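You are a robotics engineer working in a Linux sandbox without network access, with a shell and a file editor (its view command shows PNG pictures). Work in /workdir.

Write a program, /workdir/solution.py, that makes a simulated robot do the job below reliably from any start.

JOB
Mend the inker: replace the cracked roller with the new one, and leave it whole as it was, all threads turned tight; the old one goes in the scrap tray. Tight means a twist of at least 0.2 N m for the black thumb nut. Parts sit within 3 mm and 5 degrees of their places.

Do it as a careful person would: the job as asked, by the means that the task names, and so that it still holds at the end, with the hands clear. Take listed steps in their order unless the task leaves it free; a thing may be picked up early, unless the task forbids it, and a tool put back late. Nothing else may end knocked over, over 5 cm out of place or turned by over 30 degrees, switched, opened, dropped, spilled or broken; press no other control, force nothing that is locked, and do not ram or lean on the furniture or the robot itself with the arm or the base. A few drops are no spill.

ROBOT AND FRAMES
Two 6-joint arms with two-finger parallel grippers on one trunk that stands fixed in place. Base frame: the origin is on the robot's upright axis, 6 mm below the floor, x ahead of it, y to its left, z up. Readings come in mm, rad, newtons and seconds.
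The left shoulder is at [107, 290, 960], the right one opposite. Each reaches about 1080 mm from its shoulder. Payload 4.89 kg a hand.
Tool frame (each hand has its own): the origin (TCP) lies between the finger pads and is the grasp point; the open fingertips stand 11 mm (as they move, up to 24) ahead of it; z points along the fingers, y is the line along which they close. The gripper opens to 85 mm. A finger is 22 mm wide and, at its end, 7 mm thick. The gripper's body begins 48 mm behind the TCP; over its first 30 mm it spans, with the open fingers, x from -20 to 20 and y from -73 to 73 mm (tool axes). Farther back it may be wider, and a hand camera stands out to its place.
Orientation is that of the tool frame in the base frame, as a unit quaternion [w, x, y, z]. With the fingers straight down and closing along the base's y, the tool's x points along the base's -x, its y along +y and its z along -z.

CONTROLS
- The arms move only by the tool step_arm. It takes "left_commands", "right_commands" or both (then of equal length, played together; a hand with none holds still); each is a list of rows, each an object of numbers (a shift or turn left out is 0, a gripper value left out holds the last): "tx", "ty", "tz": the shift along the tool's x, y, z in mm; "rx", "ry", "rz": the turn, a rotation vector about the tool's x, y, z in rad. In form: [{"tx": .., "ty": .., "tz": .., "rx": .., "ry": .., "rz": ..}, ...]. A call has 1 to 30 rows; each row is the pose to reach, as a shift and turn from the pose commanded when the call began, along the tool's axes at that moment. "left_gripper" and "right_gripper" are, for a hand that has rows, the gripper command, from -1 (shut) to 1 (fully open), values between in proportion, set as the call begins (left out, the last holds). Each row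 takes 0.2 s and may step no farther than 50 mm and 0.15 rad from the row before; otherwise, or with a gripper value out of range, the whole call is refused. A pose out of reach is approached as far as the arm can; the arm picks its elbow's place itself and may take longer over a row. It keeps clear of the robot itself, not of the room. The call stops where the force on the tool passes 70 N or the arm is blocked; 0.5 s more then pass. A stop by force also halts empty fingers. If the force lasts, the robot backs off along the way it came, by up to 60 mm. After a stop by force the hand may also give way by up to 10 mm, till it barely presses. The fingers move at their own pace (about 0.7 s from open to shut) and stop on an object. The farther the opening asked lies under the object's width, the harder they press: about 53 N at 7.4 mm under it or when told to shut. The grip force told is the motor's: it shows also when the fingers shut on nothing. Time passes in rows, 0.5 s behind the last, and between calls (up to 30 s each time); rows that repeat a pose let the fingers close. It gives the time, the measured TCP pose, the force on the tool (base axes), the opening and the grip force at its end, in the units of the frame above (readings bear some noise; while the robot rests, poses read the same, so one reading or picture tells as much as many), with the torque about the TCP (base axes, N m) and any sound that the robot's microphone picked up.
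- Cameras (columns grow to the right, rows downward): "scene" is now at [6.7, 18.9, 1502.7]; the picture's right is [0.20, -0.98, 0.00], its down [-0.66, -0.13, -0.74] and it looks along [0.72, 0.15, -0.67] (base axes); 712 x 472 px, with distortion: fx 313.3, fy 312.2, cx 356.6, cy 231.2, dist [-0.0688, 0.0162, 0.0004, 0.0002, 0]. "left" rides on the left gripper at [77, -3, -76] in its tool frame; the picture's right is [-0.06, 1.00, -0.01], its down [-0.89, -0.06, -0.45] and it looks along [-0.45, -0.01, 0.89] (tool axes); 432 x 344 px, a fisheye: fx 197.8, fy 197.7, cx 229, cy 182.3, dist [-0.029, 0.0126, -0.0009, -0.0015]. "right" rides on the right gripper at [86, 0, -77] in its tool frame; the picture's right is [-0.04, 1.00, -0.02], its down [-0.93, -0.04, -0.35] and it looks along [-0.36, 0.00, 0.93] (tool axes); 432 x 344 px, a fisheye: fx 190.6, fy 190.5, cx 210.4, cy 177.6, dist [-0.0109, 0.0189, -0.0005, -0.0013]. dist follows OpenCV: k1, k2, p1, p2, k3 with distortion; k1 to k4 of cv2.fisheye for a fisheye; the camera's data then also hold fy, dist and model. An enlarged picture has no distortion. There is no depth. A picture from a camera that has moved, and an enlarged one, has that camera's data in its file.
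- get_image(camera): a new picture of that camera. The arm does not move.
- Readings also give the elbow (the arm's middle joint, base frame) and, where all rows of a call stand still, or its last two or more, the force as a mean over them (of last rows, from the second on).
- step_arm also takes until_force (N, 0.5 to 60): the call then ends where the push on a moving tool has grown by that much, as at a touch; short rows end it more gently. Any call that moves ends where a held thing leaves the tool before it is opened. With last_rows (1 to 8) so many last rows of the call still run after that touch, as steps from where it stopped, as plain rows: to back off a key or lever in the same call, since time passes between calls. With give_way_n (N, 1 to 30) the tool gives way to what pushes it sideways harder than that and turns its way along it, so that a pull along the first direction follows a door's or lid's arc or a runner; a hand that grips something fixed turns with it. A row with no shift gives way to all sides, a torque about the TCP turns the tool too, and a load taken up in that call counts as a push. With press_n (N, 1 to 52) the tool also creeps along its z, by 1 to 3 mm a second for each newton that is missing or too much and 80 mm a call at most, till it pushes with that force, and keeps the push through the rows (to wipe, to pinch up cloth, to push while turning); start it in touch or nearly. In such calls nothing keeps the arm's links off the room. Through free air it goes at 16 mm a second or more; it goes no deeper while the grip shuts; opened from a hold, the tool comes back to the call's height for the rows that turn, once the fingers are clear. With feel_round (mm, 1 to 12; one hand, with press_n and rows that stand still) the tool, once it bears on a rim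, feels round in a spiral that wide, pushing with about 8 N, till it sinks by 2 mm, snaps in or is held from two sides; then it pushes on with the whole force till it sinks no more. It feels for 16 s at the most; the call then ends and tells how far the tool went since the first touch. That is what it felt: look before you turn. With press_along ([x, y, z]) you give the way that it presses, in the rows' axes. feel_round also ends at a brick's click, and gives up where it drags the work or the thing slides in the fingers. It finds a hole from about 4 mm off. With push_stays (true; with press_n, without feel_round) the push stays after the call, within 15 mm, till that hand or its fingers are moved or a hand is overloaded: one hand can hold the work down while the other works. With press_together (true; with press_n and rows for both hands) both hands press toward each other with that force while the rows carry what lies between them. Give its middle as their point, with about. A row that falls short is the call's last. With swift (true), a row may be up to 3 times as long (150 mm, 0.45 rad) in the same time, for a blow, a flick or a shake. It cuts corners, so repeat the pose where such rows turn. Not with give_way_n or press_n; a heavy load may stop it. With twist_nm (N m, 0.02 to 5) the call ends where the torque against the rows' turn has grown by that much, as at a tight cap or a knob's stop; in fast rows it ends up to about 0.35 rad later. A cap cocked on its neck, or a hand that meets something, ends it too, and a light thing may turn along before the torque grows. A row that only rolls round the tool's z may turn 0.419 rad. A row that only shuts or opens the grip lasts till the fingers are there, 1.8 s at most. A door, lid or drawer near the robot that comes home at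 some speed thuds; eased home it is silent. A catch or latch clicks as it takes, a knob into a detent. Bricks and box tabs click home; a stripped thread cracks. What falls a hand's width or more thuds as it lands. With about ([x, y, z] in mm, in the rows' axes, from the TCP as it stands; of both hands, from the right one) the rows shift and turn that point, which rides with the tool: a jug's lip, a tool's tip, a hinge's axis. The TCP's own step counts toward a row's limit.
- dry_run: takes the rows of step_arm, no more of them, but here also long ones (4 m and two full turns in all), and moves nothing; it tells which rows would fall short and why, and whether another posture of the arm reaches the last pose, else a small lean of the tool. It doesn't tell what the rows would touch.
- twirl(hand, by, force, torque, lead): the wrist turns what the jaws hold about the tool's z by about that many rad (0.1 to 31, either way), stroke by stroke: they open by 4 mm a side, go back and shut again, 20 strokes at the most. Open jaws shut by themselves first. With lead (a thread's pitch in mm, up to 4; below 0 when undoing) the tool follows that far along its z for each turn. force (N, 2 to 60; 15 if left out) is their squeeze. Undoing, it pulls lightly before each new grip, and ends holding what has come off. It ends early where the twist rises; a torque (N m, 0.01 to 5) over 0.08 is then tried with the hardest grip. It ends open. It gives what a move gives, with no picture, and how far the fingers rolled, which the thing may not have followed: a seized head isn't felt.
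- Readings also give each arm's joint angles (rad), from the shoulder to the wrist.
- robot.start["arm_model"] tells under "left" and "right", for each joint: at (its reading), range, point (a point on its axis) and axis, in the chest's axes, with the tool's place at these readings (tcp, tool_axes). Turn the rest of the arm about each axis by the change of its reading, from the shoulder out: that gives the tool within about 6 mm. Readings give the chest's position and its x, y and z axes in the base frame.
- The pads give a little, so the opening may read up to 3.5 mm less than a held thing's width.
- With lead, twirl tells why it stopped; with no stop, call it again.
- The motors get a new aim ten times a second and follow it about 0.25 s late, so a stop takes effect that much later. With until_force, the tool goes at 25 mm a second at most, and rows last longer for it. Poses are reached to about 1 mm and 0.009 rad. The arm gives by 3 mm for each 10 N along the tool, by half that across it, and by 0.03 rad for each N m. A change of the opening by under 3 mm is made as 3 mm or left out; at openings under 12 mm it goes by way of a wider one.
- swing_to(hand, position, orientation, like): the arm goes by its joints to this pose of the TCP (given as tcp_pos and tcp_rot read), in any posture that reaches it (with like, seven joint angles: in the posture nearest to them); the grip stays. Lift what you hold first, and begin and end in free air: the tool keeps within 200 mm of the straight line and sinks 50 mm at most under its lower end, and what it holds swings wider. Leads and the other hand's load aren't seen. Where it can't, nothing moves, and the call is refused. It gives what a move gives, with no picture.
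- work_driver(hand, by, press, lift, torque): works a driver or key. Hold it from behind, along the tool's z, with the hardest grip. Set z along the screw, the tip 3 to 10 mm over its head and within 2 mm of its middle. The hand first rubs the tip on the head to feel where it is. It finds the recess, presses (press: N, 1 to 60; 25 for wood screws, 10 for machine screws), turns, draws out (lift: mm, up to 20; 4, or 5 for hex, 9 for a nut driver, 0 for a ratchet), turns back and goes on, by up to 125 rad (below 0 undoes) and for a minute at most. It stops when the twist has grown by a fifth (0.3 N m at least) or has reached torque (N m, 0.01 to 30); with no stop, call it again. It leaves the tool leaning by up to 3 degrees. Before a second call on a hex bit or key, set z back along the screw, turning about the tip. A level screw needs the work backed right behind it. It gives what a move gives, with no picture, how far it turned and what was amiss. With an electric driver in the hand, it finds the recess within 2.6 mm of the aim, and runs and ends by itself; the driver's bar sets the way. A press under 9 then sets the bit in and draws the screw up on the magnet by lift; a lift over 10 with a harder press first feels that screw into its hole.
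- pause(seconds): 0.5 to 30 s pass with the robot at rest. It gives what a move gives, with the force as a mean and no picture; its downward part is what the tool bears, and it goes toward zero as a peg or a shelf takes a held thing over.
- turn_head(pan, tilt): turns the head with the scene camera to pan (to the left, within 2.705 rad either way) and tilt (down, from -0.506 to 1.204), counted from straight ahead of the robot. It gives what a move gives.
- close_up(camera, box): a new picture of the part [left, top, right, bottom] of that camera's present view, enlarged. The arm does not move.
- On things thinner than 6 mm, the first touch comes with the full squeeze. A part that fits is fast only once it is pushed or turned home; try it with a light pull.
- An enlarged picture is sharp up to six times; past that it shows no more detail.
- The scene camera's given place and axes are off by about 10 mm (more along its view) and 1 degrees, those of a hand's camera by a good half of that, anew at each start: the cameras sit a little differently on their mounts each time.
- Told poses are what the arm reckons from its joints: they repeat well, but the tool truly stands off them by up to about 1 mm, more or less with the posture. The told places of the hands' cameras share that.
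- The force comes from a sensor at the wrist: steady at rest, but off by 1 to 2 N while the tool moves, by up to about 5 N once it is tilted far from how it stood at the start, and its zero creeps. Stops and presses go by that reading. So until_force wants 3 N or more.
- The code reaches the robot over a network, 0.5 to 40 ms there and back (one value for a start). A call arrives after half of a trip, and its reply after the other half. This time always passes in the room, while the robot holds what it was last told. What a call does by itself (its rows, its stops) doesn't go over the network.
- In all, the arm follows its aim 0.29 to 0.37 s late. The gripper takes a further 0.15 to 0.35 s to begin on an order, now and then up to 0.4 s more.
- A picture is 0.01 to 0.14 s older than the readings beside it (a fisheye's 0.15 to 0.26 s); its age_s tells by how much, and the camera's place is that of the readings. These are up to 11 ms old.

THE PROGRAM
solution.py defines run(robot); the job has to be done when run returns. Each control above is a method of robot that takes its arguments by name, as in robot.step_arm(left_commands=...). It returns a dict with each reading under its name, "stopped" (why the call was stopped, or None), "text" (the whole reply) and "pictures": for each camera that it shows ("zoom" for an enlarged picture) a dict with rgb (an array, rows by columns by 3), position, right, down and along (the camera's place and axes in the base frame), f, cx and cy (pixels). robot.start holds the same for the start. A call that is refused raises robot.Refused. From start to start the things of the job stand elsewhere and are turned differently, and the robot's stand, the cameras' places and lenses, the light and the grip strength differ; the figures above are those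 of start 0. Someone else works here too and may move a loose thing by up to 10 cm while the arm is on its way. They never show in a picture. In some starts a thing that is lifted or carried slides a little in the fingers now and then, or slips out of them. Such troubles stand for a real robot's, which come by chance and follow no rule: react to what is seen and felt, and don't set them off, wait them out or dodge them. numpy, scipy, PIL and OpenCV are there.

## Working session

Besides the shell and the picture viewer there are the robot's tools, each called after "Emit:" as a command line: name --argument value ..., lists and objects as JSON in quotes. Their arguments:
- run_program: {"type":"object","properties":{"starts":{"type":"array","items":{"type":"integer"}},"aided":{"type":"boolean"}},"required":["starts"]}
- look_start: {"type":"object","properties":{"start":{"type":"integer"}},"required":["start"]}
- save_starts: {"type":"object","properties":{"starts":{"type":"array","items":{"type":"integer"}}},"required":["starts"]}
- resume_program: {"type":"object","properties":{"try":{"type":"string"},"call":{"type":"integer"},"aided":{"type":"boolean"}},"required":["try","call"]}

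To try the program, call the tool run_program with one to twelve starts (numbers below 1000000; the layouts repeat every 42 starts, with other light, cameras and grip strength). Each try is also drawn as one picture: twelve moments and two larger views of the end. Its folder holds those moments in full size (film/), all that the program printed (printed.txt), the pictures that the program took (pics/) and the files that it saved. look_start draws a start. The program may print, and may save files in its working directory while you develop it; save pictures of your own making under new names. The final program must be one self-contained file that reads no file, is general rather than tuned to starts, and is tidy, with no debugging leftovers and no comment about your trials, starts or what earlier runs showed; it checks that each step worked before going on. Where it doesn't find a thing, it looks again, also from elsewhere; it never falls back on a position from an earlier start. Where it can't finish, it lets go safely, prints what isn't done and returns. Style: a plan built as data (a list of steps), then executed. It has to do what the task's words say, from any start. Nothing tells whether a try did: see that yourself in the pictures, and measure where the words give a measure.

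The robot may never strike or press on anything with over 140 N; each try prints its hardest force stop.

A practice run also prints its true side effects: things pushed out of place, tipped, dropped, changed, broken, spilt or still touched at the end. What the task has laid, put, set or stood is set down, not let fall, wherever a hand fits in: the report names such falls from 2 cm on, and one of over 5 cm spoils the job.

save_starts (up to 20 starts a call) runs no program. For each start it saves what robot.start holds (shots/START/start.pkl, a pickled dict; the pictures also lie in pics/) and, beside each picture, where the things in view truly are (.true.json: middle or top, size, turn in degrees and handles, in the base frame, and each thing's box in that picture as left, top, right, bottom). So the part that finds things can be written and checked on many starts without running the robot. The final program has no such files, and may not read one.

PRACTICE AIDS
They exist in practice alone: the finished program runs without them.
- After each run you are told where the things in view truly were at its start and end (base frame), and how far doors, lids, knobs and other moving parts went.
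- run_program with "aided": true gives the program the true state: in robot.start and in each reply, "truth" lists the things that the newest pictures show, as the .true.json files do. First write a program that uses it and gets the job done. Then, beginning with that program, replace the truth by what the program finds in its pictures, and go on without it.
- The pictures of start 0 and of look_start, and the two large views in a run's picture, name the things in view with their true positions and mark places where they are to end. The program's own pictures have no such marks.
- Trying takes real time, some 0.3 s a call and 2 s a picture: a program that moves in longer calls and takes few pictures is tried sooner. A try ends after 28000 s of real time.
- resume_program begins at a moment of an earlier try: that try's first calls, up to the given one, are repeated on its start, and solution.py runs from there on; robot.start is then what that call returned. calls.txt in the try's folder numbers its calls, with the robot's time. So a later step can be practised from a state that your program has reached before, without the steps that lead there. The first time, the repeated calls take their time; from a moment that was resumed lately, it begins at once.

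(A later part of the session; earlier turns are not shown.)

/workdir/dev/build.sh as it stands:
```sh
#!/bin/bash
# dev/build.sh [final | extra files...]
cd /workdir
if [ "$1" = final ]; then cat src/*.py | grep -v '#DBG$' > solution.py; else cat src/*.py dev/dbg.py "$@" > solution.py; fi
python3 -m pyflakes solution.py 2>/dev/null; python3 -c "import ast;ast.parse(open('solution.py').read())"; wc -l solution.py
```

```bash
cd /workdir && cat src/30_arm.py src/50_parts.py; cat dev/x_drop.py dev/ev.sh dev/lg.sh
```

```text
# ---------------------------------------------------------------- the arms

UPPER_ARM, FOREARM, WRIST_ACROSS, WRIST_LINK, TOOL_LENGTH, ARM_OFFSET = 425.0, 392.0, 127.0, 100.0, 242.0, 134.0
ROLL_LIMIT = 2.93
ROW_KEYS = ("tx", "ty", "tz", "rx", "ry", "rz")


class Arm:
    """One arm: its geometry, its readings and its moves."""

    def __init__(self, robot, name):
        self.robot, self.name, self.side = robot, name, SIDE[name]
        start = robot.start
        self.base = np.add(start["chest position"], start["arm_model"][name]["point"][0])
        self.note(start)
        self.aim = self.pose

    def note(self, reply):
        w, x, y, z = reply[self.name + "_tcp_rot"]
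        self.pose = shift(*reply[self.name + "_tcp_pos"]) @ turn(*Rotation.from_quat([x, y, z, w]).as_rotvec())
        self.force = np.array(reply[self.name + "_ft_force"], float)
        self.moment = np.array(reply[self.name + "_moment"], float)
        self.opening = float(reply[self.name + "_gripper_width"])
        self.squeeze = float(reply[self.name + "_gripper_force"])
        self.stopped = reply["stopped"]
        self.reply = reply  #DBG

    def posture(self, tool):
        """Spare reach, wrist roll and the links (end, end, radius) with the tool at this pose."""
        along = tool[:3, 2]
        wrist = tool[:3, 3] - TOOL_LENGTH * along
        x, y, _ = wrist - self.base
        pan = np.arctan2(y, x) + self.side * np.arcsin(min(1.0, ARM_OFFSET / np.hypot(x, y)))
        out, across = np.array([np.cos(pan), np.sin(pan), 0]), np.array([-np.sin(pan), np.cos(pan), 0])
        link = unit(np.cross(along, across))
        knuckle = wrist - WRIST_LINK * link
        cuff = knuckle + WRIST_ACROSS * self.side * across
        far, high = (cuff - self.base) @ out, cuff[2] - self.base[2]
        span = np.hypot(far, high)
        bend = np.arccos(np.clip((UPPER_ARM ** 2 + span ** 2 - FOREARM ** 2) / (2 * UPPER_ARM * span), -1, 1))
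        lift = np.arctan2(high, far) + bend
        elbow = self.base + UPPER_ARM * (np.cos(lift) * out + np.sin(lift) * UP)
        roll = np.arctan2(link @ tool[:3, 1], -link @ tool[:3, 0])
        links = [(elbow, cuff, 45), (cuff + 25 * self.side * across, knuckle, 45),
                 (knuckle - 25 * link, wrist, 44), (wrist, tool[:3, 3] - 125 * along, 40)]
        return UPPER_ARM + FOREARM - span, roll, np.array([[*a, *b, radius] for a, b, radius in links])

    def within_reach(self, tool):
        """This pose, drawn toward the shoulder till the arm reaches it."""
        while self.posture(tool)[0] < 12 and np.linalg.norm((self.base - tool[:3, 3])[:2]) > 400:
            tool = shift(*5 * unit((self.base - tool[:3, 3]) * [1, 1, 0])) @ tool
        return tool

    def send(self, steps, opening=None, **options):
        """One call; each step is a shift and a turn from the pose last aimed at."""
        rows = [dict(zip(ROW_KEYS, map(float, np.round(step, 5)))) for step in steps]
        if opening is not None:
            options[self.name + "_gripper"] = float(np.clip(opening / 42.5 - 1, -1, 1))
        try:
            self.note(self.robot.step_arm(**{self.name + "_commands": rows}, **options))
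        except self.robot.Refused as refusal:
            raise Trouble(f"a move of the {self.name} arm was refused: {refusal}") from refusal
        touched = self.stopped and "as was asked" in self.stopped
        if touched:
            line = np.linspace([np.zeros(6), *steps[:-1]], steps, 50).reshape(-1, 6)
            steps = [line[np.linalg.norm(apply(self.aim, line[:, :3]) - self.pose[:3, 3], axis=1).argmin()]]
        self.aim = self.aim @ nudge(steps[-1])
        debug_call(self, rows, options)  #DBG
        if self.stopped and not touched or not close(self.aim, self.pose, 15, 0.08):
            self.aim = self.pose
            raise Trouble(f"the {self.name} arm {self.stopped or 'fell short of its aim'}")

    def way(self, start, goal, pace=40.0):
        """Poses along a straight line, easing in and out, with the wrist rolling inside its range."""
        rolls = [self.posture(pose)[1] for pose in (start, goal)]
        first, last = start @ turn(z=-rolls[0]), goal @ turn(z=-rolls[1])
        count = int(np.ceil(1.25 * max(gap(start, goal)[0] / pace, gap(start, goal)[1] / 0.145, 0.1)))
        while True:
            shares = np.arange(count + 1) / count
            shares -= 0.25 * np.sin(2 * np.pi * shares) / (2 * np.pi)
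            poses = [between(first, last, s) @ turn(z=rolls[0] + s * (rolls[1] - rolls[0])) for s in shares]
            if max(gap(a, b)[1] for a, b in zip(poses, poses[1:])) < 0.148:
                return poses[1:]
            count += 1

    def travel(self, *goals, opening=None, pace=40.0):
        """Move through free air by way of these poses."""
        for stops in (goals, goals[-1:]):
            poses = [pose for leg in zip((self.aim, *stops), stops) for pose in self.way(*leg, pace)] + [goals[-1]]
            for first in range(0, len(poses), 30):
                back = inverse(self.aim)
                self.send([motion(back @ pose) for pose in poses[first:first + 30]], opening)
            if close(self.aim, self.pose, 3.5, 0.03):
                return
            self.aim = self.pose
        raise Trouble(f"the {self.name} arm fell short of its aim")

    def feel(self, force, *legs):
        """Go by these legs (pose, mm a row) till something pushes back; tells whether it did."""
        steps, last = [], self.aim
        for goal, pace in legs:
            count = int(max(gap(last, goal)[0] / pace, gap(last, goal)[1] / 0.1)) + 1
            steps += [motion(inverse(self.aim) @ between(last, goal, (i + 1) / count)) for i in range(count)]
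            last = goal
        self.send(steps[::-1][::len(steps) // 31 + 1][::-1], until_force=force)
        return bool(self.stopped)

    def screw(self, hold, angle, rise=0.0, pace=0.41, opening=None):
        """Turn about the axis of a nut that lies at hold in the hand; anticlockwise from above is positive."""
        axis, centre = hold[:3, 2], hold[:3, 3]
        if abs(axis[2]) > 0.9998:
            axis = -UP
        else:
            pace = min(pace, 0.145)
        count = int(abs(angle) / pace) + 1
        rows = [0] * (3 if opening else 0) + [1] * count
        for first in range(0, len(rows), 30):
            shares = np.cumsum(rows[first:first + 30]) / count
            self.send([np.r_[centre - apply(turn(*s * angle * axis), centre) + s * rise * axis, s * angle * axis] for s in shares], opening)

    def twist(self, hold):
        """The torque about the upright through what lies at hold in the hand."""
        return (self.moment - np.cross(self.pose[:3, :3] @ hold[:3, 3], self.force) / 1000)[2]

    def rise(self, height, rows=1, opening=None):
        self.send([np.r_[height * self.aim[2, :3], 0, 0, 0]] * rows, opening)

    def grip(self, opening):
        self.rise(0.0, opening=opening)

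    def rest(self):
        self.note(self.robot.pause(seconds=0.5))


# ---------------------------------------------------------------- the loose parts

# A place for a part: its pose there, the thing that holds it, how far it has to rise to come free,
# and what speaks against that place.
Spot = namedtuple("Spot", "pose holder depth cost", defaults=[0.0])


class Part(Placed):
    """A loose part.

    half is half its width in the fingers, foot how far it reaches below its origin, and lie how far
    it is overturned about its y. A stray part lies where no hand has put it; a cramped one can only be
    reached by a makeshift grasp, which will do to set it aside. Each kind of part also tells:
    spins: the turns that leave its shape alike;
    lies, yaws: the ways in which it can rest (degrees);
    leans, makeshifts: the hand's slants about the closing line (degrees), each with an offset from the middle;
    loose, gripped, astray: the spreads of a fit at rest, in the hand and anywhere else;
    sure: the certainty from which a fit leaves no doubt.
    """

    spins, sides = [np.eye(4)], both(np.pi / 2)
    lies, yaws = (0,), np.arange(-90, 90, 4)
    leans = [(0, 0), (-7, 0), (7, 0), (-14, 0), (14, 0), (-22, 0), (22, 0), (30, 0)]
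    makeshifts = list(product((0, *both(15), *both(30), *both(45)), (0, *both(25), *both(45))))

    def __init__(self, name, body, half, foot, pose, scale):
        super().__init__(body, pose, scale)
        self.name, self.half, self.foot = name, half * scale, foot * scale
        self.spot, self.lie = Spot(pose, None, 0.0), 0.0
        self.tight = self.stray = self.cramped = False

    @property
    def gape(self):
        return 2 * self.half + (9 if self.cramped else 16)

    def adjust(self, change):
        self.pose = self.pose @ turn(y=-self.lie) @ nudge(change) @ turn(y=self.lie)

    def settle(self, pose):
        """Take note that the part rests at this pose."""
        self.pose = pose

    def grasp(self, side, lean, off, depth):
        """The tool's pose in the part's frame, with the fingertips this far below the part's origin."""
        ahead = (depth - 11 * abs(np.sin(lean))) / np.cos(lean)
        return turn(z=side) @ DOWN @ shift(x=off) @ turn(y=lean) @ shift(z=ahead - fingertip(2 * self.half))

    def grasps(self, leans=None, depths=None):
        """Pairs of what speaks against a grasp and that grasp."""
        leans = leans or (self.makeshifts if self.cramped else self.leans)
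        depths = depths or (self.depths if self.cramped else self.depths[:-1])
        return [(8 * np.radians(lean) ** 2 + abs(off) / 40 + 0.08 * (depths[0] - depth),
                 turn(y=-self.lie) @ self.grasp(side, np.radians(lean), off, depth))
                for side in self.sides for lean, off in leans for depth in depths]

    def approach(self, tool):
        """The tool's poses on its way to this grasp: over the part, right before it and round it."""
        near = tool @ shift(*20 * unit(tool[2, :3] * [1, 0, 1]))
        return raised(near, 18 + self.half), near, tool

    def fills(self, arm):
        """Whether the fingers are shut on something as wide as this part."""
        return arm.squeeze > 5 and -4 < arm.opening - 2 * self.half < 2.5

    def extent(self, pose, margin=0.0):
        """The corners of a box round the part at this pose."""
        corners = self.scale * self.body.corners
        return apply(pose, block(*zip(corners.min(axis=0) - margin, corners.max(axis=0) + margin)))

    def rests(self, ground, lie, yaws):
        """The part's poses when it rests that way on the origin of ground."""
        lie = turn(y=np.radians(lie))
        lie = raised(lie, -self.scale * apply(lie, self.body.corners)[:, 2].min())
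        return [ground @ turn(z=np.radians(yaw)) @ lie for yaw in yaws]

    def set_downs(self, ground):
        """The poses in which a hand may leave the part there."""
        return self.rests(ground, 0, [0])

    def hull_points(self):
        low, high = self.scale * self.body.corners.min(axis=0), self.scale * self.body.corners.max(axis=0)
        return block((low[0], high[0]), np.linspace(low[1], high[1], 9), (low[2], high[2]))


class Roller(Part):
    spins = [turn(y=a) for a in np.radians(np.arange(-48, 49, 4))]
    leans = Part.leans + [(15, 20), (20, 28), (25, 36)]
    depths, free_at = (15, 11, 5), FRAME_TOP + BEARING
    loose = (3, 3, 1.5, 0.01, 0, 0.03, 0)
    gripped = (0.5, 3, 3, 0.05, 0, 0.005, 0)
    astray = (6, 6, 6, 0.1, 0, 0.1, 0)

    def __init__(self, name, radius, pose, scale):
        super().__init__(name, roller_body(radius), radius, radius, pose, scale)
        self.sure = 0.45 if name == "cracked roller" else 0.6  # worn grey rubber shows faint edges


class Bridge(Part):
    """An overturned bridge is righted by passing it from hand to hand, each taking it off its middle."""

    lies = (0, 64, -64, 90, -90, 180)
    depths, free_at, sure = (10, 6, 1), STUD_TOP + BRIDGE_HALF, 0.68
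    loose = (3, 3, 1, 0.005, 0.01, 0.03, 0)
    gripped = (0.5, 3, 3, 0.05, 0.01, 0.005, 0)
    astray = (6, 6, 6, 0.1, 0.1, 0.1, 0)

    def __init__(self, name, pose, scale):
        super().__init__(name, bridge_body(), BRIDGE_WIDTH / 2, BRIDGE_FOOT, pose, scale)

    def settle(self, pose):
        quarters = round(np.arctan2(-pose[2, 0], pose[2, 2]) / (np.pi / 2))
        self.pose, self.lie = pose, quarters * np.pi / 2
        self.half = self.scale * (BRIDGE_HALF if quarters % 2 else BRIDGE_WIDTH / 2)

    def grasps(self, leans=None, depths=None):
        if not self.lie:
            return super().grasps(leans, depths)
        slants, depth = ((0, 15, -15), 8) if abs(self.lie) < 2 else ((30, -30), self.scale * BRIDGE_HALF - 1.3)
        return super().grasps(list(product(slants, both(28))), (depth, depth - 1.5))


class Nut(Part):
    """An overturned nut is righted by a quarter turn at a time, in a slanting hand."""

    spins = [turn(z=a) for a in np.radians(np.arange(-180, 180, 10))]
    lies, yaws = (0, 37, 90, 180), np.arange(-180, 180, 20)
    sides, leans = (0.0,), [(0, 0), (-8, 0), (-14, 0)]
    makeshifts = [(lean, lean / 7 + off) for lean in (0, *both(12), *both(22), *both(32), *both(45), -58) for off in (0, *both(5))]
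    free_at = STUD_TOP + NUT_HALF
    loose = (3, 3, 0.7, 0, 0, 0.1, 0)
    gripped = (3, 0.5, 2, 0.01, 0.04, 0, 0)
    astray = (5, 5, 5, 0.1, 0.1, 0.1, 0)

    def __init__(self, name, pose, scale):
        super().__init__(name, nut_body(), 13.6, NUT_HALF, pose, scale)
        self.depths = (self.foot - 2.5, 1.0)
        self.thread = 0.0  # the angle for which it is known to run on its stud

    def settle(self, pose):
        x, y, z = pose[2, :3]
        self.lie = 0.0 if z > 0.94 else np.arccos(max(z, -1.0))
        self.spins, self.sides = (Nut.spins, Nut.sides) if abs(z) > 0.94 else (Part.spins, (0.0, np.pi))
        self.pose = pose if abs(z) > 0.94 else pose @ turn(z=np.arctan2(-y, -x))

    @property
    def sure(self):
        return 0.46 if self.lie else 0.55  # black on black, the hub shows faint edges

    @property
    def next_lie(self):
        return self.lie if self.cramped else np.pi / 2 if self.lie > 1.8 else 0.0

    def approach(self, tool):
        near = tool @ shift(z=-20)
        return raised(near, 18 + self.half), near, tool

    def grasps(self, leans=None, depths=None):
        if self.cramped or not self.lie:
            return super().grasps(leans, depths)
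        ends = self.rests(np.eye(4), np.degrees(self.lie), [0])[0], self.set_downs(np.eye(4))[0]
        tips, grasps = hand_points(2 * self.half)[0], []
        for slant, side, off in product((0, *both(0.17)), (0, np.pi), (0, *both(4), *both(8))):
            grasp = shift(z=2.4) @ turn(y=slant - (self.lie + self.next_lie) / 2) @ turn(z=side) @ DOWN @ shift(x=off)
            ahead = min((apply(end @ grasp, tips)[:, 2].min() - 1.7) / -(end @ grasp)[2, 2] for end in ends)
            cover = ahead + fingertip(2 * self.half)
            if cover > 0.5:
                grasps.append((abs(off) / 8 + abs(8 - cover) / 4, grasp @ shift(z=ahead)))
        return grasps

    def set_downs(self, ground):
        return self.rests(raised(ground, 2 * bool(self.lie)), np.degrees(self.next_lie), range(90, 271, 45) if self.lie else [0])

import random as _random
SEED, SHARE = 1, 0.35
_RNG = _random.Random(0)
_FIT = [None]
_old_init = Fitter.__init__
def _init(self, bench):
    _old_init(self, bench); _FIT[0] = self
    _RNG.seed(SEED + int(abs(bench.robot.start['left_tcp_pos'][1]) * 10) + int(bench.robot.start['pictures']['scene']['rgb'].sum() % 9973))
Fitter.__init__ = _init
_old_go = Bench.go
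_DROPPED = {}
def _go(self, arm, goal, opening=None, part=None, hold=None):
    if part is None or _DROPPED.get(_STEP[0]) or _RNG.random() > (0.6 if isinstance(part, Bridge) else SHARE):
        if part is not None: _DROPPED[_STEP[0]] = True
        return _old_go(self, arm, goal, opening, part, hold)
    _DROPPED[_STEP[0]] = True
    self.park(*[o for o in self.arms.values() if o is not arm])
    stops = self.route(arm, goal, arm.opening, part, hold)
    poses = [p for leg in zip((arm.aim, *stops), stops) for p in arm.way(*leg)]
    near = [i for i, p in enumerate(poses) if abs((inverse(self.frame.pose) @ p)[0, 3]) < 70 and abs((inverse(self.frame.pose) @ p)[1, 3]) < 200]
    k = _RNG.choice(near) if near and _RNG.random() < 0.5 else _RNG.randrange(len(poses))
    poses = poses[:k + 1]
    for first in range(0, len(poses), 30):
        back = inverse(arm.aim); arm.send([motion(back @ p) for p in poses[first:first + 30]])
    debug('DROP', part.name, (inverse(self.frame.pose) @ arm.pose @ hold)[:3, 3])
    arm.grip(arm.opening + 10); arm.grip(0)
    raise Trouble('TEST DROP of ' + part.name)
Bench.go = _go
#!/bin/bash
# ev.sh run pattern before after [nth] : events without calls
grep -v '^  view\|^  route\|^  line up' runs/$1/log.txt | grep -v "${SKIP:-^    #.* $}" | grep -m${5:-1} -B$3 -A$4 "$2" | tail -n $(($3+$4+1)) | sed -e 's/  */ /g' -e 's/array//g' | cut -c1-${W:-190}
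#!/bin/bash
# lg.sh run from to : short log
sed -n "/STEP $2 /,/STEP $3 /p" runs/$1/log.txt | grep -v '^  view' | sed -e 's/  */ /g' -e "s/'until_force'/uf/" -e "s/'gripper'/g/" -e 's/stopped in row/ROW/' -e 's/(left hand)//' -e 's/(right hand)//' -e 's/array//g' | cut -c1-${W:-200}
```

```bash
cd /workdir && cat src/10_geometry.py; ls runs | tail -30
```

```text
from collections import namedtuple
from contextlib import suppress
from copy import copy
from functools import lru_cache
from itertools import product

import cv2
import numpy as np
from scipy import ndimage
from scipy.spatial import ConvexHull, KDTree
from scipy.spatial.transform import Rotation

HANDS = ("left", "right")
SIDE = {"left": 1.0, "right": -1.0}
UP = np.array([0.0, 0.0, 1.0])
PIXEL_OFFSET = 0.5
IMPOSSIBLE = 1e4


class Trouble(Exception):
    """A step did not work."""


# ---------------------------------------------------------------- poses (4 x 4, mm)

def shift(x=0.0, y=0.0, z=0.0):
    pose = np.eye(4)
    pose[:3, 3] = x, y, z
    return pose


def turn(x=0.0, y=0.0, z=0.0):
    pose = np.eye(4)
    pose[:3, :3] = cv2.Rodrigues(np.array([x, y, z], float))[0]
    return pose


def inverse(pose):
    back = np.eye(4)
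    back[:3, :3] = pose[:3, :3].T
    back[:3, 3] = -pose[:3, :3].T @ pose[:3, 3]
    return back


def apply(pose, points):
    return np.asarray(points, float) @ pose[:3, :3].T + pose[:3, 3]


def rotvec(pose):
    return Rotation.from_matrix(pose[:3, :3]).as_rotvec()


def nudge(step):
    """A shift and a turn as a pose."""
    return shift(*step[:3]) @ turn(*step[3:6])


def motion(pose):
    """A pose as a shift and a turn."""
    return np.r_[pose[:3, 3], rotvec(pose)]


def placed(pose, point):
    """The same orientation at another point."""
    return shift(*(np.asarray(point) - pose[:3, 3])) @ pose


def raised(pose, height):
    return shift(z=height) @ pose


def at_height(pose, z):
    return raised(pose, z - pose[2, 3])


def between(a, b, share):
    swung = a @ turn(*share * rotvec(inverse(a) @ b))
    return placed(swung, a[:3, 3] + share * (b[:3, 3] - a[:3, 3]))


def gap(a, b):
    """Distance and angle between two poses."""
    return np.linalg.norm(a[:3, 3] - b[:3, 3]), np.linalg.norm(rotvec(inverse(a) @ b))


def close(a, b, distance, angle):
    return bool(np.all(np.less(gap(a, b), (distance, angle))))


def heading(pose):
    """Turn of a thing about the upright, read from its y axis."""
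    return np.arctan2(-pose[0, 1], pose[1, 1])


def levelled(pose):
    return shift(*pose[:3, 3]) @ turn(z=heading(pose))


def unit(vectors):
    return vectors / np.maximum(np.linalg.norm(vectors, axis=-1, keepdims=True), 1e-9)


DOWN = turn(y=np.pi)
019_start14
019_start15
019_start17
019_start2
019_start3
019_start4
019_start6
019_start8
020_start18
020_start19
020_start20
020_start21
020_start22
020_start23
020_start24
020_start26
020_start28
020_start30
021_start31
021_start32
021_start33
021_start35
021_start36
021_start37
021_start39
021_start40
021_start41
021_start42
021_start43
021_start44
```

```bash
cd /workdir && sed -i 's/^SEED, SHARE = .*/SEED, SHARE = 2, 0.25/' dev/x_drop.py && dev/build.sh dev/x_drop.py && cp -r src src_bak22
```

```text
1989 solution.py
```

Emit:
run_program --starts '[1,5,7,9,16,25,27,29,34,35,36,38]' --aided true

```text
start 1: the program ran to its end; ended at 1274 s after 617 calls; force stops 0; side effects: none; picture: runs/022_start1/film.png
truly, at the start (base frame, mm): cream rider roller middle [813.0, -71.0, 875.0], turned -89.0 degrees; copper roller middle [813.0, -71.0, 844.0], turned -89.0 degrees; new roller middle [806.0, -371.0, 769.0], turned -89.0 degrees; aluminium bridge middle [813.0, -71.0, 894.0], turned -89.0 degrees; black thumb nut middle [812.0, 16.0, 911.0], turned -89.0 degrees; black thumb nut middle [815.0, -157.0, 911.0], turned -89.0 degrees; cracked roller middle [813.0, -71.0, 806.0], turned -89.0 degrees; scrap tray inside top [835.0, 228.0, 738.0], turned -108.0 degrees
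truly, at the end (base frame, mm): cream rider roller middle [813.0, -71.0, 875.0], turned -89.0 degrees; copper roller middle [813.0, -71.0, 844.0], turned -89.0 degrees; new roller middle [814.0, -70.0, 806.0], turned -89.0 degrees; aluminium bridge middle [814.0, -71.0, 894.0], turned -89.0 degrees; black thumb nut middle [812.0, 16.0, 911.0], turned 96.0 degrees; black thumb nut middle [815.0, -157.0, 911.0], turned -146.0 degrees; cracked roller middle [834.0, 229.0, 759.0], turned -108.0 degrees; scrap tray inside top [835.0, 228.0, 738.0], turned -108.0 degrees
Mishap: TEST DROP of right nut.
Mishap: TEST DROP of bridge.
Mishap: TEST DROP of cream roller.
Mishap: the bridge is not where it was.
Mishap: TEST DROP of right nut.
The inker is mended.

start 5: the program ran to its end; ended at 495 s after 215 calls; force stops 0; side effects: none; picture: runs/022_start5/film.png
truly, at the start (base frame, mm): cream rider roller middle [811.0, -10.0, 881.0], turned -104.0 degrees; copper roller middle [811.0, -10.0, 848.0], turned -104.0 degrees; new roller middle [724.0, -297.0, 769.0], turned -104.0 degrees; aluminium bridge middle [811.0, -10.0, 900.0], turned -104.0 degrees; black thumb nut middle [832.0, 78.0, 918.0], turned -104.0 degrees; black thumb nut middle [789.0, -98.0, 918.0], turned -104.0 degrees; cracked roller middle [811.0, -10.0, 808.0], turned -104.0 degrees; scrap tray inside top [916.0, 283.0, 737.0], turned -113.0 degrees
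truly, at the end (base frame, mm): cream rider roller middle [811.0, -10.0, 881.0], turned -104.0 degrees; copper roller middle [811.0, -10.0, 848.0], turned -104.0 degrees; new roller middle [724.0, -297.0, 769.0], turned -104.0 degrees; aluminium bridge middle [811.0, -10.0, 900.0], turned -104.0 degrees; black thumb nut middle [963.0, 141.0, 740.0], turned 89.0 degrees; black thumb nut middle [789.0, -98.0, 918.0], turned -104.0 degrees; cracked roller middle [811.0, -10.0, 808.0], turned -104.0 degrees; scrap tray inside top [915.0, 288.0, 737.0], turned -114.0 degrees
Mishap: TEST DROP of left nut.
Mishap: the fingers met something on their way to the left nut.
Mishap: the fingers met something on their way to the left nut.
Mishap: the fingers met something on their way to the left nut.
Mishap: the fingers met something on their way to the left nut.
Mishap: the fingers met something on their way to the left nut.
Mishap: the left arm stopped in row 5 (left hand): the held thing left the tool; the commanded pose is now the measured one.
Mishap: the left nut had to be drawn clear.
Stopped: the left nut could not be moved. Not done: left nut to aside; right nut to aside; bridge to aside; cream roller to aside; copper roller to aside; cracked roller to tray; new roller to inker; copper roller to inker; cream roller to inker; bridge to inker; left nut to inker; right nut to inker

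start 7: the program ran to its end; ended at 396 s after 168 calls; force stops 7, the hardest at 74 N; side effects: iu nut1 was dropped, not set down; picture: runs/022_start7/film.png
truly, at the start (base frame, mm): cream rider roller middle [804.0, 14.0, 887.0], turned -90.0 degrees; copper roller middle [804.0, 14.0, 856.0], turned -90.0 degrees; new roller middle [795.0, -286.0, 781.0], turned -90.0 degrees; aluminium bridge middle [804.0, 14.0, 906.0], turned -90.0 degrees; black thumb nut middle [804.0, 100.0, 923.0], turned -90.0 degrees; black thumb nut middle [805.0, -72.0, 923.0], turned -90.0 degrees; cracked roller middle [804.0, 14.0, 818.0], turned -90.0 degrees; scrap tray inside top [818.0, 321.0, 751.0], turned -82.0 degrees
truly, at the end (base frame, mm): cream rider roller middle [804.0, 14.0, 887.0], turned -90.0 degrees; copper roller middle [804.0, 14.0, 856.0], turned -90.0 degrees; new roller middle [795.0, -286.0, 781.0], turned -90.0 degrees; aluminium bridge middle [804.0, 14.0, 906.0], turned -90.0 degrees; black thumb nut middle [685.0, 57.0, 754.0], turned -114.0 degrees; black thumb nut middle [806.0, -127.0, 754.0], turned -105.0 degrees; cracked roller middle [804.0, 14.0, 818.0], turned -90.0 degrees; scrap tray inside top [818.0, 321.0, 751.0], turned -82.0 degrees
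Mishap: TEST DROP of right nut.
Mishap: the right arm stopped in row 26 (right hand): the force on the tool passed its limit at 70 N (the readings are from after the stop); the commanded pose is now the measured one.
Mishap: the right arm stopped in row 26 (right hand): the force on the tool passed its limit at 70 N (the readings are from after the stop); the commanded pose is now the measured one.
Mishap: the right arm stopped in row 26 (right hand): the force on the tool passed its limit at 72 N (the readings are from after the stop); the commanded pose is now the measured one.
Mishap: the right arm stopped in row 26 (right hand): the force on the tool passed its limit at 70 N (the readings are from after the stop); the commanded pose is now the measured one.
Mishap: the right arm stopped in row 26 (right hand): the force on the tool passed its limit at 70 N (the readings are from after the stop); the commanded pose is now the measured one.
Mishap: the right arm stopped in row 26 (right hand): the force on the tool passed its limit at 74 N (the readings are from after the stop); the commanded pose is now the measured one.
Mishap: the right arm stopped in row 26 (right hand): the force on the tool passed its limit at 72 N (the readings are from after the stop); the commanded pose is now the measured one.
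Stopped: the right nut could not be moved. Not done: right nut to aside; bridge to aside; cream roller to aside; copper roller to aside; cracked roller to tray; new roller to inker; copper roller to inker; cream roller to inker; bridge to inker; left nut to inker; right nut to inker

start 9: the program ran to its end; ended at 2258 s after 758 calls; force stops 0; side effects: iu bridge on the floor; picture: runs/022_start9/film.png
truly, at the start (base frame, mm): cream rider roller middle [799.0, 28.0, 878.0], turned -103.0 degrees; copper roller middle [799.0, 28.0, 847.0], turned -103.0 degrees; new roller middle [719.0, -262.0, 770.0], turned -103.0 degrees; aluminium bridge middle [799.0, 28.0, 897.0], turned -103.0 degrees; black thumb nut middle [820.0, 114.0, 915.0], turned -103.0 degrees; black thumb nut middle [779.0, -58.0, 915.0], turned -103.0 degrees; cracked roller middle [799.0, 28.0, 808.0], turned -103.0 degrees; scrap tray inside top [884.0, 316.0, 739.0], turned -96.0 degrees; vacuum flask middle [704.0, 375.0, 867.0], turned -163.0 degrees
truly, at the end (base frame, mm): cream rider roller middle [800.0, 27.0, 878.0], turned -104.0 degrees; copper roller middle [799.0, 28.0, 847.0], turned -103.0 degrees; new roller middle [799.0, 28.0, 808.0], turned -103.0 degrees; aluminium bridge middle [432.0, 58.0, 5.0], turned -133.0 degrees; black thumb nut middle [678.0, 41.0, 742.0], turned -156.0 degrees; black thumb nut middle [661.0, -31.0, 742.0], turned -26.0 degrees; cracked roller middle [887.0, 319.0, 760.0], turned -96.0 degrees; scrap tray inside top [884.0, 316.0, 739.0], turned -97.0 degrees
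Mishap: the right arm stopped in row 20 (right hand): the held thing left the tool; the commanded pose is now the measured one.
Mishap: TEST DROP of bridge.
Mishap: the bridge is not to be found.
Mishap: the bridge is not to be found.
Mishap: the bridge is not to be found.
Mishap: the bridge is not to be found.
Mishap: the bridge is not to be found.
Mishap: the bridge is not to be found.
Mishap: the bridge is not to be found.
Stopped: the bridge could not be moved. Not done: bridge to inker; left nut to inker; right nut to inker

start 16: the program ran to its end; ended at 1698 s after 677 calls; force stops 0; side effects: none; picture: runs/022_start16/film.png
truly, at the start (base frame, mm): cream rider roller middle [786.0, 34.0, 870.0], turned -88.0 degrees; copper roller middle [786.0, 34.0, 840.0], turned -88.0 degrees; new roller middle [782.0, -267.0, 766.0], turned -88.0 degrees; aluminium bridge middle [786.0, 34.0, 888.0], turned -88.0 degrees; black thumb nut middle [783.0, 119.0, 905.0], turned -88.0 degrees; black thumb nut middle [789.0, -51.0, 905.0], turned -88.0 degrees; cracked roller middle [786.0, 34.0, 802.0], turned -88.0 degrees; scrap tray inside top [820.0, 354.0, 736.0], turned -76.0 degrees; scrap tray middle [820.0, 354.0, 752.0], turned -76.0 degrees; fountain additive bottle middle [722.0, -503.0, 882.0], turned -34.0 degrees
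truly, at the end (base frame, mm): cream rider roller middle [786.0, 33.0, 870.0], turned -88.0 degrees; copper roller middle [785.0, 34.0, 840.0], turned -88.0 degrees; new roller middle [786.0, 34.0, 802.0], turned -88.0 degrees; aluminium bridge middle [786.0, 35.0, 888.0], turned -88.0 degrees; black thumb nut middle [783.0, 119.0, 905.0], turned 160.0 degrees; black thumb nut middle [789.0, -51.0, 905.0], turned 149.0 degrees; cracked roller middle [820.0, 352.0, 757.0], turned -76.0 degrees; scrap tray inside top [820.0, 354.0, 736.0], turned -76.0 degrees; fountain additive bottle middle [722.0, -503.0, 882.0], turned -34.0 degrees
Mishap: TEST DROP of left nut.
Mishap: the copper roller does not go down.
Mishap: TEST DROP of cream roller.
Mishap: TEST DROP of bridge.
Mishap: the bridge had to be drawn clear.
Mishap: the left arm stopped in row 5 (left hand): the held thing left the tool; the commanded pose is now the measured one.
Mishap: the bridge had to be drawn clear.
Mishap: TEST DROP of left nut.
The inker is mended.

start 25: the program ran to its end; ended at 650 s after 265 calls; force stops 0; side effects: iu nut0 on the floor; picture: runs/022_start25/film.png
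truly, at the start (base frame, mm): cream rider roller middle [810.0, -17.0, 892.0], turned -76.0 degrees; copper roller middle [810.0, -17.0, 859.0], turned -76.0 degrees; new roller middle [868.0, -311.0, 778.0], turned -76.0 degrees; aluminium bridge middle [810.0, -17.0, 912.0], turned -76.0 degrees; black thumb nut middle [788.0, 74.0, 930.0], turned -76.0 degrees; black thumb nut middle [832.0, -107.0, 930.0], turned -76.0 degrees; cracked roller middle [810.0, -17.0, 818.0], turned -76.0 degrees; scrap tray inside top [787.0, 297.0, 745.0], turned -63.0 degrees
truly, at the end (base frame, mm): cream rider roller middle [810.0, -17.0, 892.0], turned -76.0 degrees; copper roller middle [810.0, -17.0, 859.0], turned -76.0 degrees; new roller middle [868.0, -311.0, 778.0], turned -76.0 degrees; aluminium bridge middle [810.0, -17.0, 912.0], turned -76.0 degrees; black thumb nut middle [832.0, -107.0, 930.0], turned -76.0 degrees; cracked roller middle [810.0, -17.0, 818.0], turned -76.0 degrees; scrap tray inside top [787.0, 297.0, 745.0], turned -63.0 degrees
Mishap: TEST DROP of left nut.
Mishap: the left nut is not to be found.
Mishap: the left nut is not to be found.
Mishap: the left nut is not to be found.
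Mishap: the left nut is not to be found.
Mishap: the left nut is not to be found.
Mishap: the left nut is not to be found.
Mishap: the left nut is not to be found.
Stopped: the left nut could not be moved. Not done: left nut to aside; right nut to aside; bridge to aside; cream roller to aside; copper roller to aside; cracked roller to tray; new roller to inker; copper roller to inker; cream roller to inker; bridge to inker; left nut to inker; right nut to inker

start 27: the program ran to its end; ended at 1194 s after 529 calls; force stops 0; side effects: none; picture: runs/022_start27/film.png
truly, at the start (base frame, mm): cream rider roller middle [828.0, -25.0, 881.0], turned -77.0 degrees; copper roller middle [828.0, -25.0, 848.0], turned -77.0 degrees; new roller middle [887.0, -319.0, 768.0], turned -77.0 degrees; aluminium bridge middle [828.0, -25.0, 900.0], turned -77.0 degrees; black thumb nut middle [807.0, 65.0, 918.0], turned -77.0 degrees; black thumb nut middle [849.0, -114.0, 918.0], turned -77.0 degrees; cracked roller middle [828.0, -25.0, 808.0], turned -77.0 degrees; scrap tray inside top [802.0, 260.0, 736.0], turned -77.0 degrees
truly, at the end (base frame, mm): cream rider roller middle [827.0, -25.0, 880.0], turned -77.0 degrees; copper roller middle [828.0, -25.0, 848.0], turned -77.0 degrees; new roller middle [827.0, -24.0, 807.0], turned -77.0 degrees; aluminium bridge middle [827.0, -24.0, 900.0], turned -77.0 degrees; black thumb nut middle [807.0, 65.0, 918.0], turned 132.0 degrees; black thumb nut middle [849.0, -114.0, 918.0], turned 95.0 degrees; cracked roller middle [802.0, 259.0, 758.0], turned -77.0 degrees; scrap tray inside top [802.0, 260.0, 736.0], turned -77.0 degrees
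Mishap: TEST DROP of left nut.
Mishap: TEST DROP of bridge.
The inker is mended.

start 29: the program ran to its end; ended at 1110 s after 426 calls; force stops 0; side effects: iu bridge on the floor; picture: runs/022_start29/film.png
truly, at the start (base frame, mm): cream rider roller middle [793.0, -11.0, 895.0], turned -97.0 degrees; copper roller middle [793.0, -11.0, 861.0], turned -97.0 degrees; new roller middle [746.0, -307.0, 777.0], turned -97.0 degrees; aluminium bridge middle [793.0, -11.0, 915.0], turned -97.0 degrees; black thumb nut middle [805.0, 85.0, 934.0], turned -97.0 degrees; black thumb nut middle [781.0, -106.0, 934.0], turned -97.0 degrees; cracked roller middle [793.0, -11.0, 818.0], turned -97.0 degrees; scrap tray inside top [878.0, 277.0, 742.0], turned -81.0 degrees
truly, at the end (base frame, mm): cream rider roller middle [793.0, -11.0, 895.0], turned -97.0 degrees; copper roller middle [793.0, -11.0, 861.0], turned -97.0 degrees; new roller middle [746.0, -307.0, 777.0], turned -97.0 degrees; aluminium bridge middle [199.0, 212.0, 11.0], turned 150.0 degrees; black thumb nut middle [681.0, 62.0, 747.0], turned 172.0 degrees; black thumb nut middle [662.0, -63.0, 747.0], turned 172.0 degrees; cracked roller middle [793.0, -11.0, 818.0], turned -97.0 degrees; scrap tray inside top [878.0, 277.0, 742.0], turned -81.0 degrees
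Mishap: TEST DROP of right nut.
Mishap: TEST DROP of bridge.
Mishap: the bridge is not to be found.
Mishap: the bridge is not to be found.
Mishap: the bridge is not to be found.
Mishap: the bridge is not to be found.
Mishap: the bridge is not to be found.
Mishap: the bridge is not to be found.
Mishap: the bridge is not to be found.
Stopped: the bridge could not be moved. Not done: bridge to aside; cream roller to aside; copper roller to aside; cracked roller to tray; new roller to inker; copper roller to inker; cream roller to inker; bridge to inker; left nut to inker; right nut to inker

start 34: the program ran to its end; ended at 540 s after 249 calls; force stops 10, the hardest at 109 N; side effects: iu rider was dropped, not set down; picture: runs/022_start34/film.png
truly, at the start (base frame, mm): cream rider roller middle [805.0, -101.0, 888.0], turned -92.0 degrees; copper roller middle [805.0, -101.0, 853.0], turned -92.0 degrees; new roller middle [789.0, -400.0, 769.0], turned -92.0 degrees; aluminium bridge middle [805.0, -101.0, 909.0], turned -92.0 degrees; black thumb nut middle [808.0, -4.0, 928.0], turned -92.0 degrees; black thumb nut middle [802.0, -197.0, 928.0], turned -92.0 degrees; cracked roller middle [805.0, -101.0, 810.0], turned -92.0 degrees; scrap tray inside top [866.0, 205.0, 735.0], turned -97.0 degrees; leather ink dabber middle [653.0, -383.0, 789.0], turned 97.0 degrees
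truly, at the end (base frame, mm): cream rider roller middle [652.0, -400.0, 780.0], turned -92.0 degrees; copper roller middle [806.0, -101.0, 853.0], turned -92.0 degrees; new roller middle [789.0, -400.0, 769.0], turned -92.0 degrees; aluminium bridge middle [610.0, -95.0, 741.0], turned -92.0 degrees; black thumb nut middle [683.0, -37.0, 738.0], turned 154.0 degrees; black thumb nut middle [673.0, -157.0, 738.0], turned 125.0 degrees; cracked roller middle [806.0, -101.0, 810.0], turned -92.0 degrees; scrap tray inside top [866.0, 205.0, 735.0], turned -97.0 degrees
Mishap: TEST DROP of bridge.
Mishap: the right arm stopped in row 22 (right hand): the force on the tool passed its limit at 82 N (the readings are from after the stop); the commanded pose is now the measured one.
Mishap: the right arm stopped in row 3 (right hand): the force on the tool passed its limit at 89 N (the readings are from after the stop); the commanded pose is now the measured one.
Mishap: the right arm stopped in row 3 (right hand): the force on the tool passed its limit at 86 N (the readings are from after the stop); the commanded pose is now the measured one.
Mishap: the right arm stopped in row 3 (right hand): the force on the tool passed its limit at 86 N (the readings are from after the stop); the commanded pose is now the measured one.
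Mishap: the right arm stopped in row 3 (right hand): the force on the tool passed its limit at 85 N (the readings are from after the stop); the commanded pose is now the measured one.
Mishap: the right arm stopped in row 3 (right hand): the force on the tool passed its limit at 103 N (the readings are from after the stop); the commanded pose is now the measured one.
Mishap: the right arm stopped in row 3 (right hand): the force on the tool passed its limit at 83 N (the readings are from after the stop); the commanded pose is now the measured one.
Mishap: the right arm stopped in row 3 (right hand): the force on the tool passed its limit at 86 N (the readings are from after the stop); the commanded pose is now the measured one.
Stopped: the cream roller could not be moved. Not done: cream roller to aside; copper roller to aside; cracked roller to tray; new roller to inker; copper roller to inker; cream roller to inker; bridge to inker; left nut to inker; right nut to inker

start 35: the program ran to its end; ended at 1295 s after 632 calls; force stops 0; side effects: iu scrap was pushed out of place; picture: runs/022_start35/film.png
truly, at the start (base frame, mm): cream rider roller middle [848.0, -60.0, 896.0], turned -90.0 degrees; copper roller middle [848.0, -60.0, 861.0], turned -90.0 degrees; new roller middle [843.0, -360.0, 777.0], turned -90.0 degrees; aluminium bridge middle [848.0, -60.0, 916.0], turned -90.0 degrees; black thumb nut middle [848.0, 37.0, 935.0], turned -90.0 degrees; black thumb nut middle [849.0, -157.0, 935.0], turned -90.0 degrees; cracked roller middle [848.0, -60.0, 818.0], turned -90.0 degrees; scrap tray inside top [878.0, 214.0, 742.0], turned -93.0 degrees; vacuum flask middle [656.0, 143.0, 871.0], turned -66.0 degrees
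truly, at the end (base frame, mm): cream rider roller middle [849.0, -60.0, 895.0], turned -90.0 degrees; copper roller middle [849.0, -60.0, 861.0], turned -90.0 degrees; new roller middle [848.0, -61.0, 818.0], turned -90.0 degrees; aluminium bridge middle [849.0, -60.0, 916.0], turned -90.0 degrees; black thumb nut middle [848.0, 37.0, 935.0], turned -96.0 degrees; black thumb nut middle [849.0, -157.0, 935.0], turned 52.0 degrees; cracked roller middle [905.0, 334.0, 766.0], turned 91.0 degrees; scrap tray inside top [903.0, 335.0, 742.0], turned -90.0 degrees
Mishap: TEST DROP of cracked roller.
Mishap: the fingers met something on their way to the cracked roller.
Mishap: the right arm stopped in row 6 (right hand): the held thing left the tool; the commanded pose is now the measured one.
Mishap: TEST DROP of right nut.
The inker is mended.

start 36: the program ran to its end; ended at 2724 s after 1115 calls; force stops 0; side effects: iu copper on the floor; picture: runs/022_start36/film.png
truly, at the start (base frame, mm): cream rider roller middle [829.0, -83.0, 881.0], turned -103.0 degrees; copper roller middle [829.0, -83.0, 849.0], turned -103.0 degrees; new roller middle [754.0, -373.0, 773.0], turned -103.0 degrees; aluminium bridge middle [829.0, -83.0, 899.0], turned -103.0 degrees; black thumb nut middle [848.0, 3.0, 916.0], turned -103.0 degrees; black thumb nut middle [810.0, -168.0, 916.0], turned -103.0 degrees; cracked roller middle [829.0, -83.0, 811.0], turned -103.0 degrees; scrap tray inside top [927.0, 189.0, 742.0], turned -97.0 degrees; spray bottle middle [678.0, -34.0, 873.0], turned 15.0 degrees
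truly, at the end (base frame, mm): cream rider roller middle [606.0, -340.0, 773.0], turned -102.0 degrees; copper roller middle [273.0, -127.0, 16.0], turned -48.0 degrees; new roller middle [754.0, -373.0, 773.0], turned -103.0 degrees; aluminium bridge middle [700.0, 162.0, 748.0], turned -102.0 degrees; black thumb nut middle [768.0, 133.0, 745.0], turned -139.0 degrees; black thumb nut middle [543.0, -479.0, 745.0], turned -48.0 degrees; cracked roller middle [828.0, -82.0, 810.0], turned -103.0 degrees; scrap tray inside top [927.0, 189.0, 742.0], turned -97.0 degrees; steel pile corner middle [723.0, -628.0, 873.0], turned 166.0 degrees
Mishap: TEST DROP of bridge.
Mishap: the bridge is not to be found.
Mishap: the bridge had to be drawn clear.
Mishap: TEST DROP of copper roller.
Mishap: the copper roller is not to be found.
Mishap: the copper roller is not to be found.
Mishap: the copper roller is not to be found.
Mishap: the copper roller is not to be found.
Mishap: the copper roller is not to be found.
Mishap: the copper roller is not to be found.
Mishap: the copper roller is not to be found.
Stopped: the copper roller could not be moved. Not done: copper roller to aside; cracked roller to tray; new roller to inker; copper roller to inker; cream roller to inker; bridge to inker; left nut to inker; right nut to inker

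start 38: the program ran to its end; ended at 2187 s after 931 calls; force stops 0; side effects: iu nut1 on the floor; iu bridge was dropped, not set down; iu nut1 was dropped, not set down; iu nut0 was dropped, not set down; picture: runs/022_start38/film.png
truly, at the start (base frame, mm): cream rider roller middle [855.0, 117.0, 887.0], turned -78.0 degrees; copper roller middle [855.0, 117.0, 855.0], turned -78.0 degrees; new roller middle [908.0, -179.0, 776.0], turned -78.0 degrees; aluminium bridge middle [855.0, 117.0, 906.0], turned -78.0 degrees; black thumb nut middle [837.0, 205.0, 924.0], turned -78.0 degrees; black thumb nut middle [874.0, 29.0, 924.0], turned -78.0 degrees; cracked roller middle [855.0, 117.0, 815.0], turned -78.0 degrees; scrap tray inside top [814.0, 430.0, 744.0], turned -78.0 degrees; leather ink dabber middle [624.0, 432.0, 790.0], turned -158.0 degrees
truly, at the end (base frame, mm): cream rider roller middle [856.0, 116.0, 886.0], turned 102.0 degrees; copper roller middle [856.0, 117.0, 854.0], turned -78.0 degrees; new roller middle [854.0, 117.0, 815.0], turned -78.0 degrees; aluminium bridge middle [855.0, 116.0, 906.0], turned -78.0 degrees; black thumb nut middle [837.0, 205.0, 924.0], turned 138.0 degrees; cracked roller middle [816.0, 431.0, 766.0], turned 102.0 degrees; scrap tray inside top [814.0, 430.0, 744.0], turned -78.0 degrees
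Mishap: TEST DROP of left nut.
Mishap: TEST DROP of bridge.
Mishap: TEST DROP of cream roller.
Mishap: TEST DROP of cracked roller.
Mishap: the bridge is not where it was.
Mishap: TEST DROP of bridge.
Mishap: the left nut is not where it was.
Mishap: TEST DROP of left nut.
Mishap: the right nut is not where it was.
Mishap: the right nut is not to be found.
Mishap: the right nut is not to be found.
Mishap: the right nut is not to be found.
Mishap: the right nut is not to be found.
Mishap: the right nut is not to be found.
Mishap: the right nut is not to be found.
Mishap: the right nut is not to be found.
Stopped: the right nut could not be moved. Not done: right nut to inker
```

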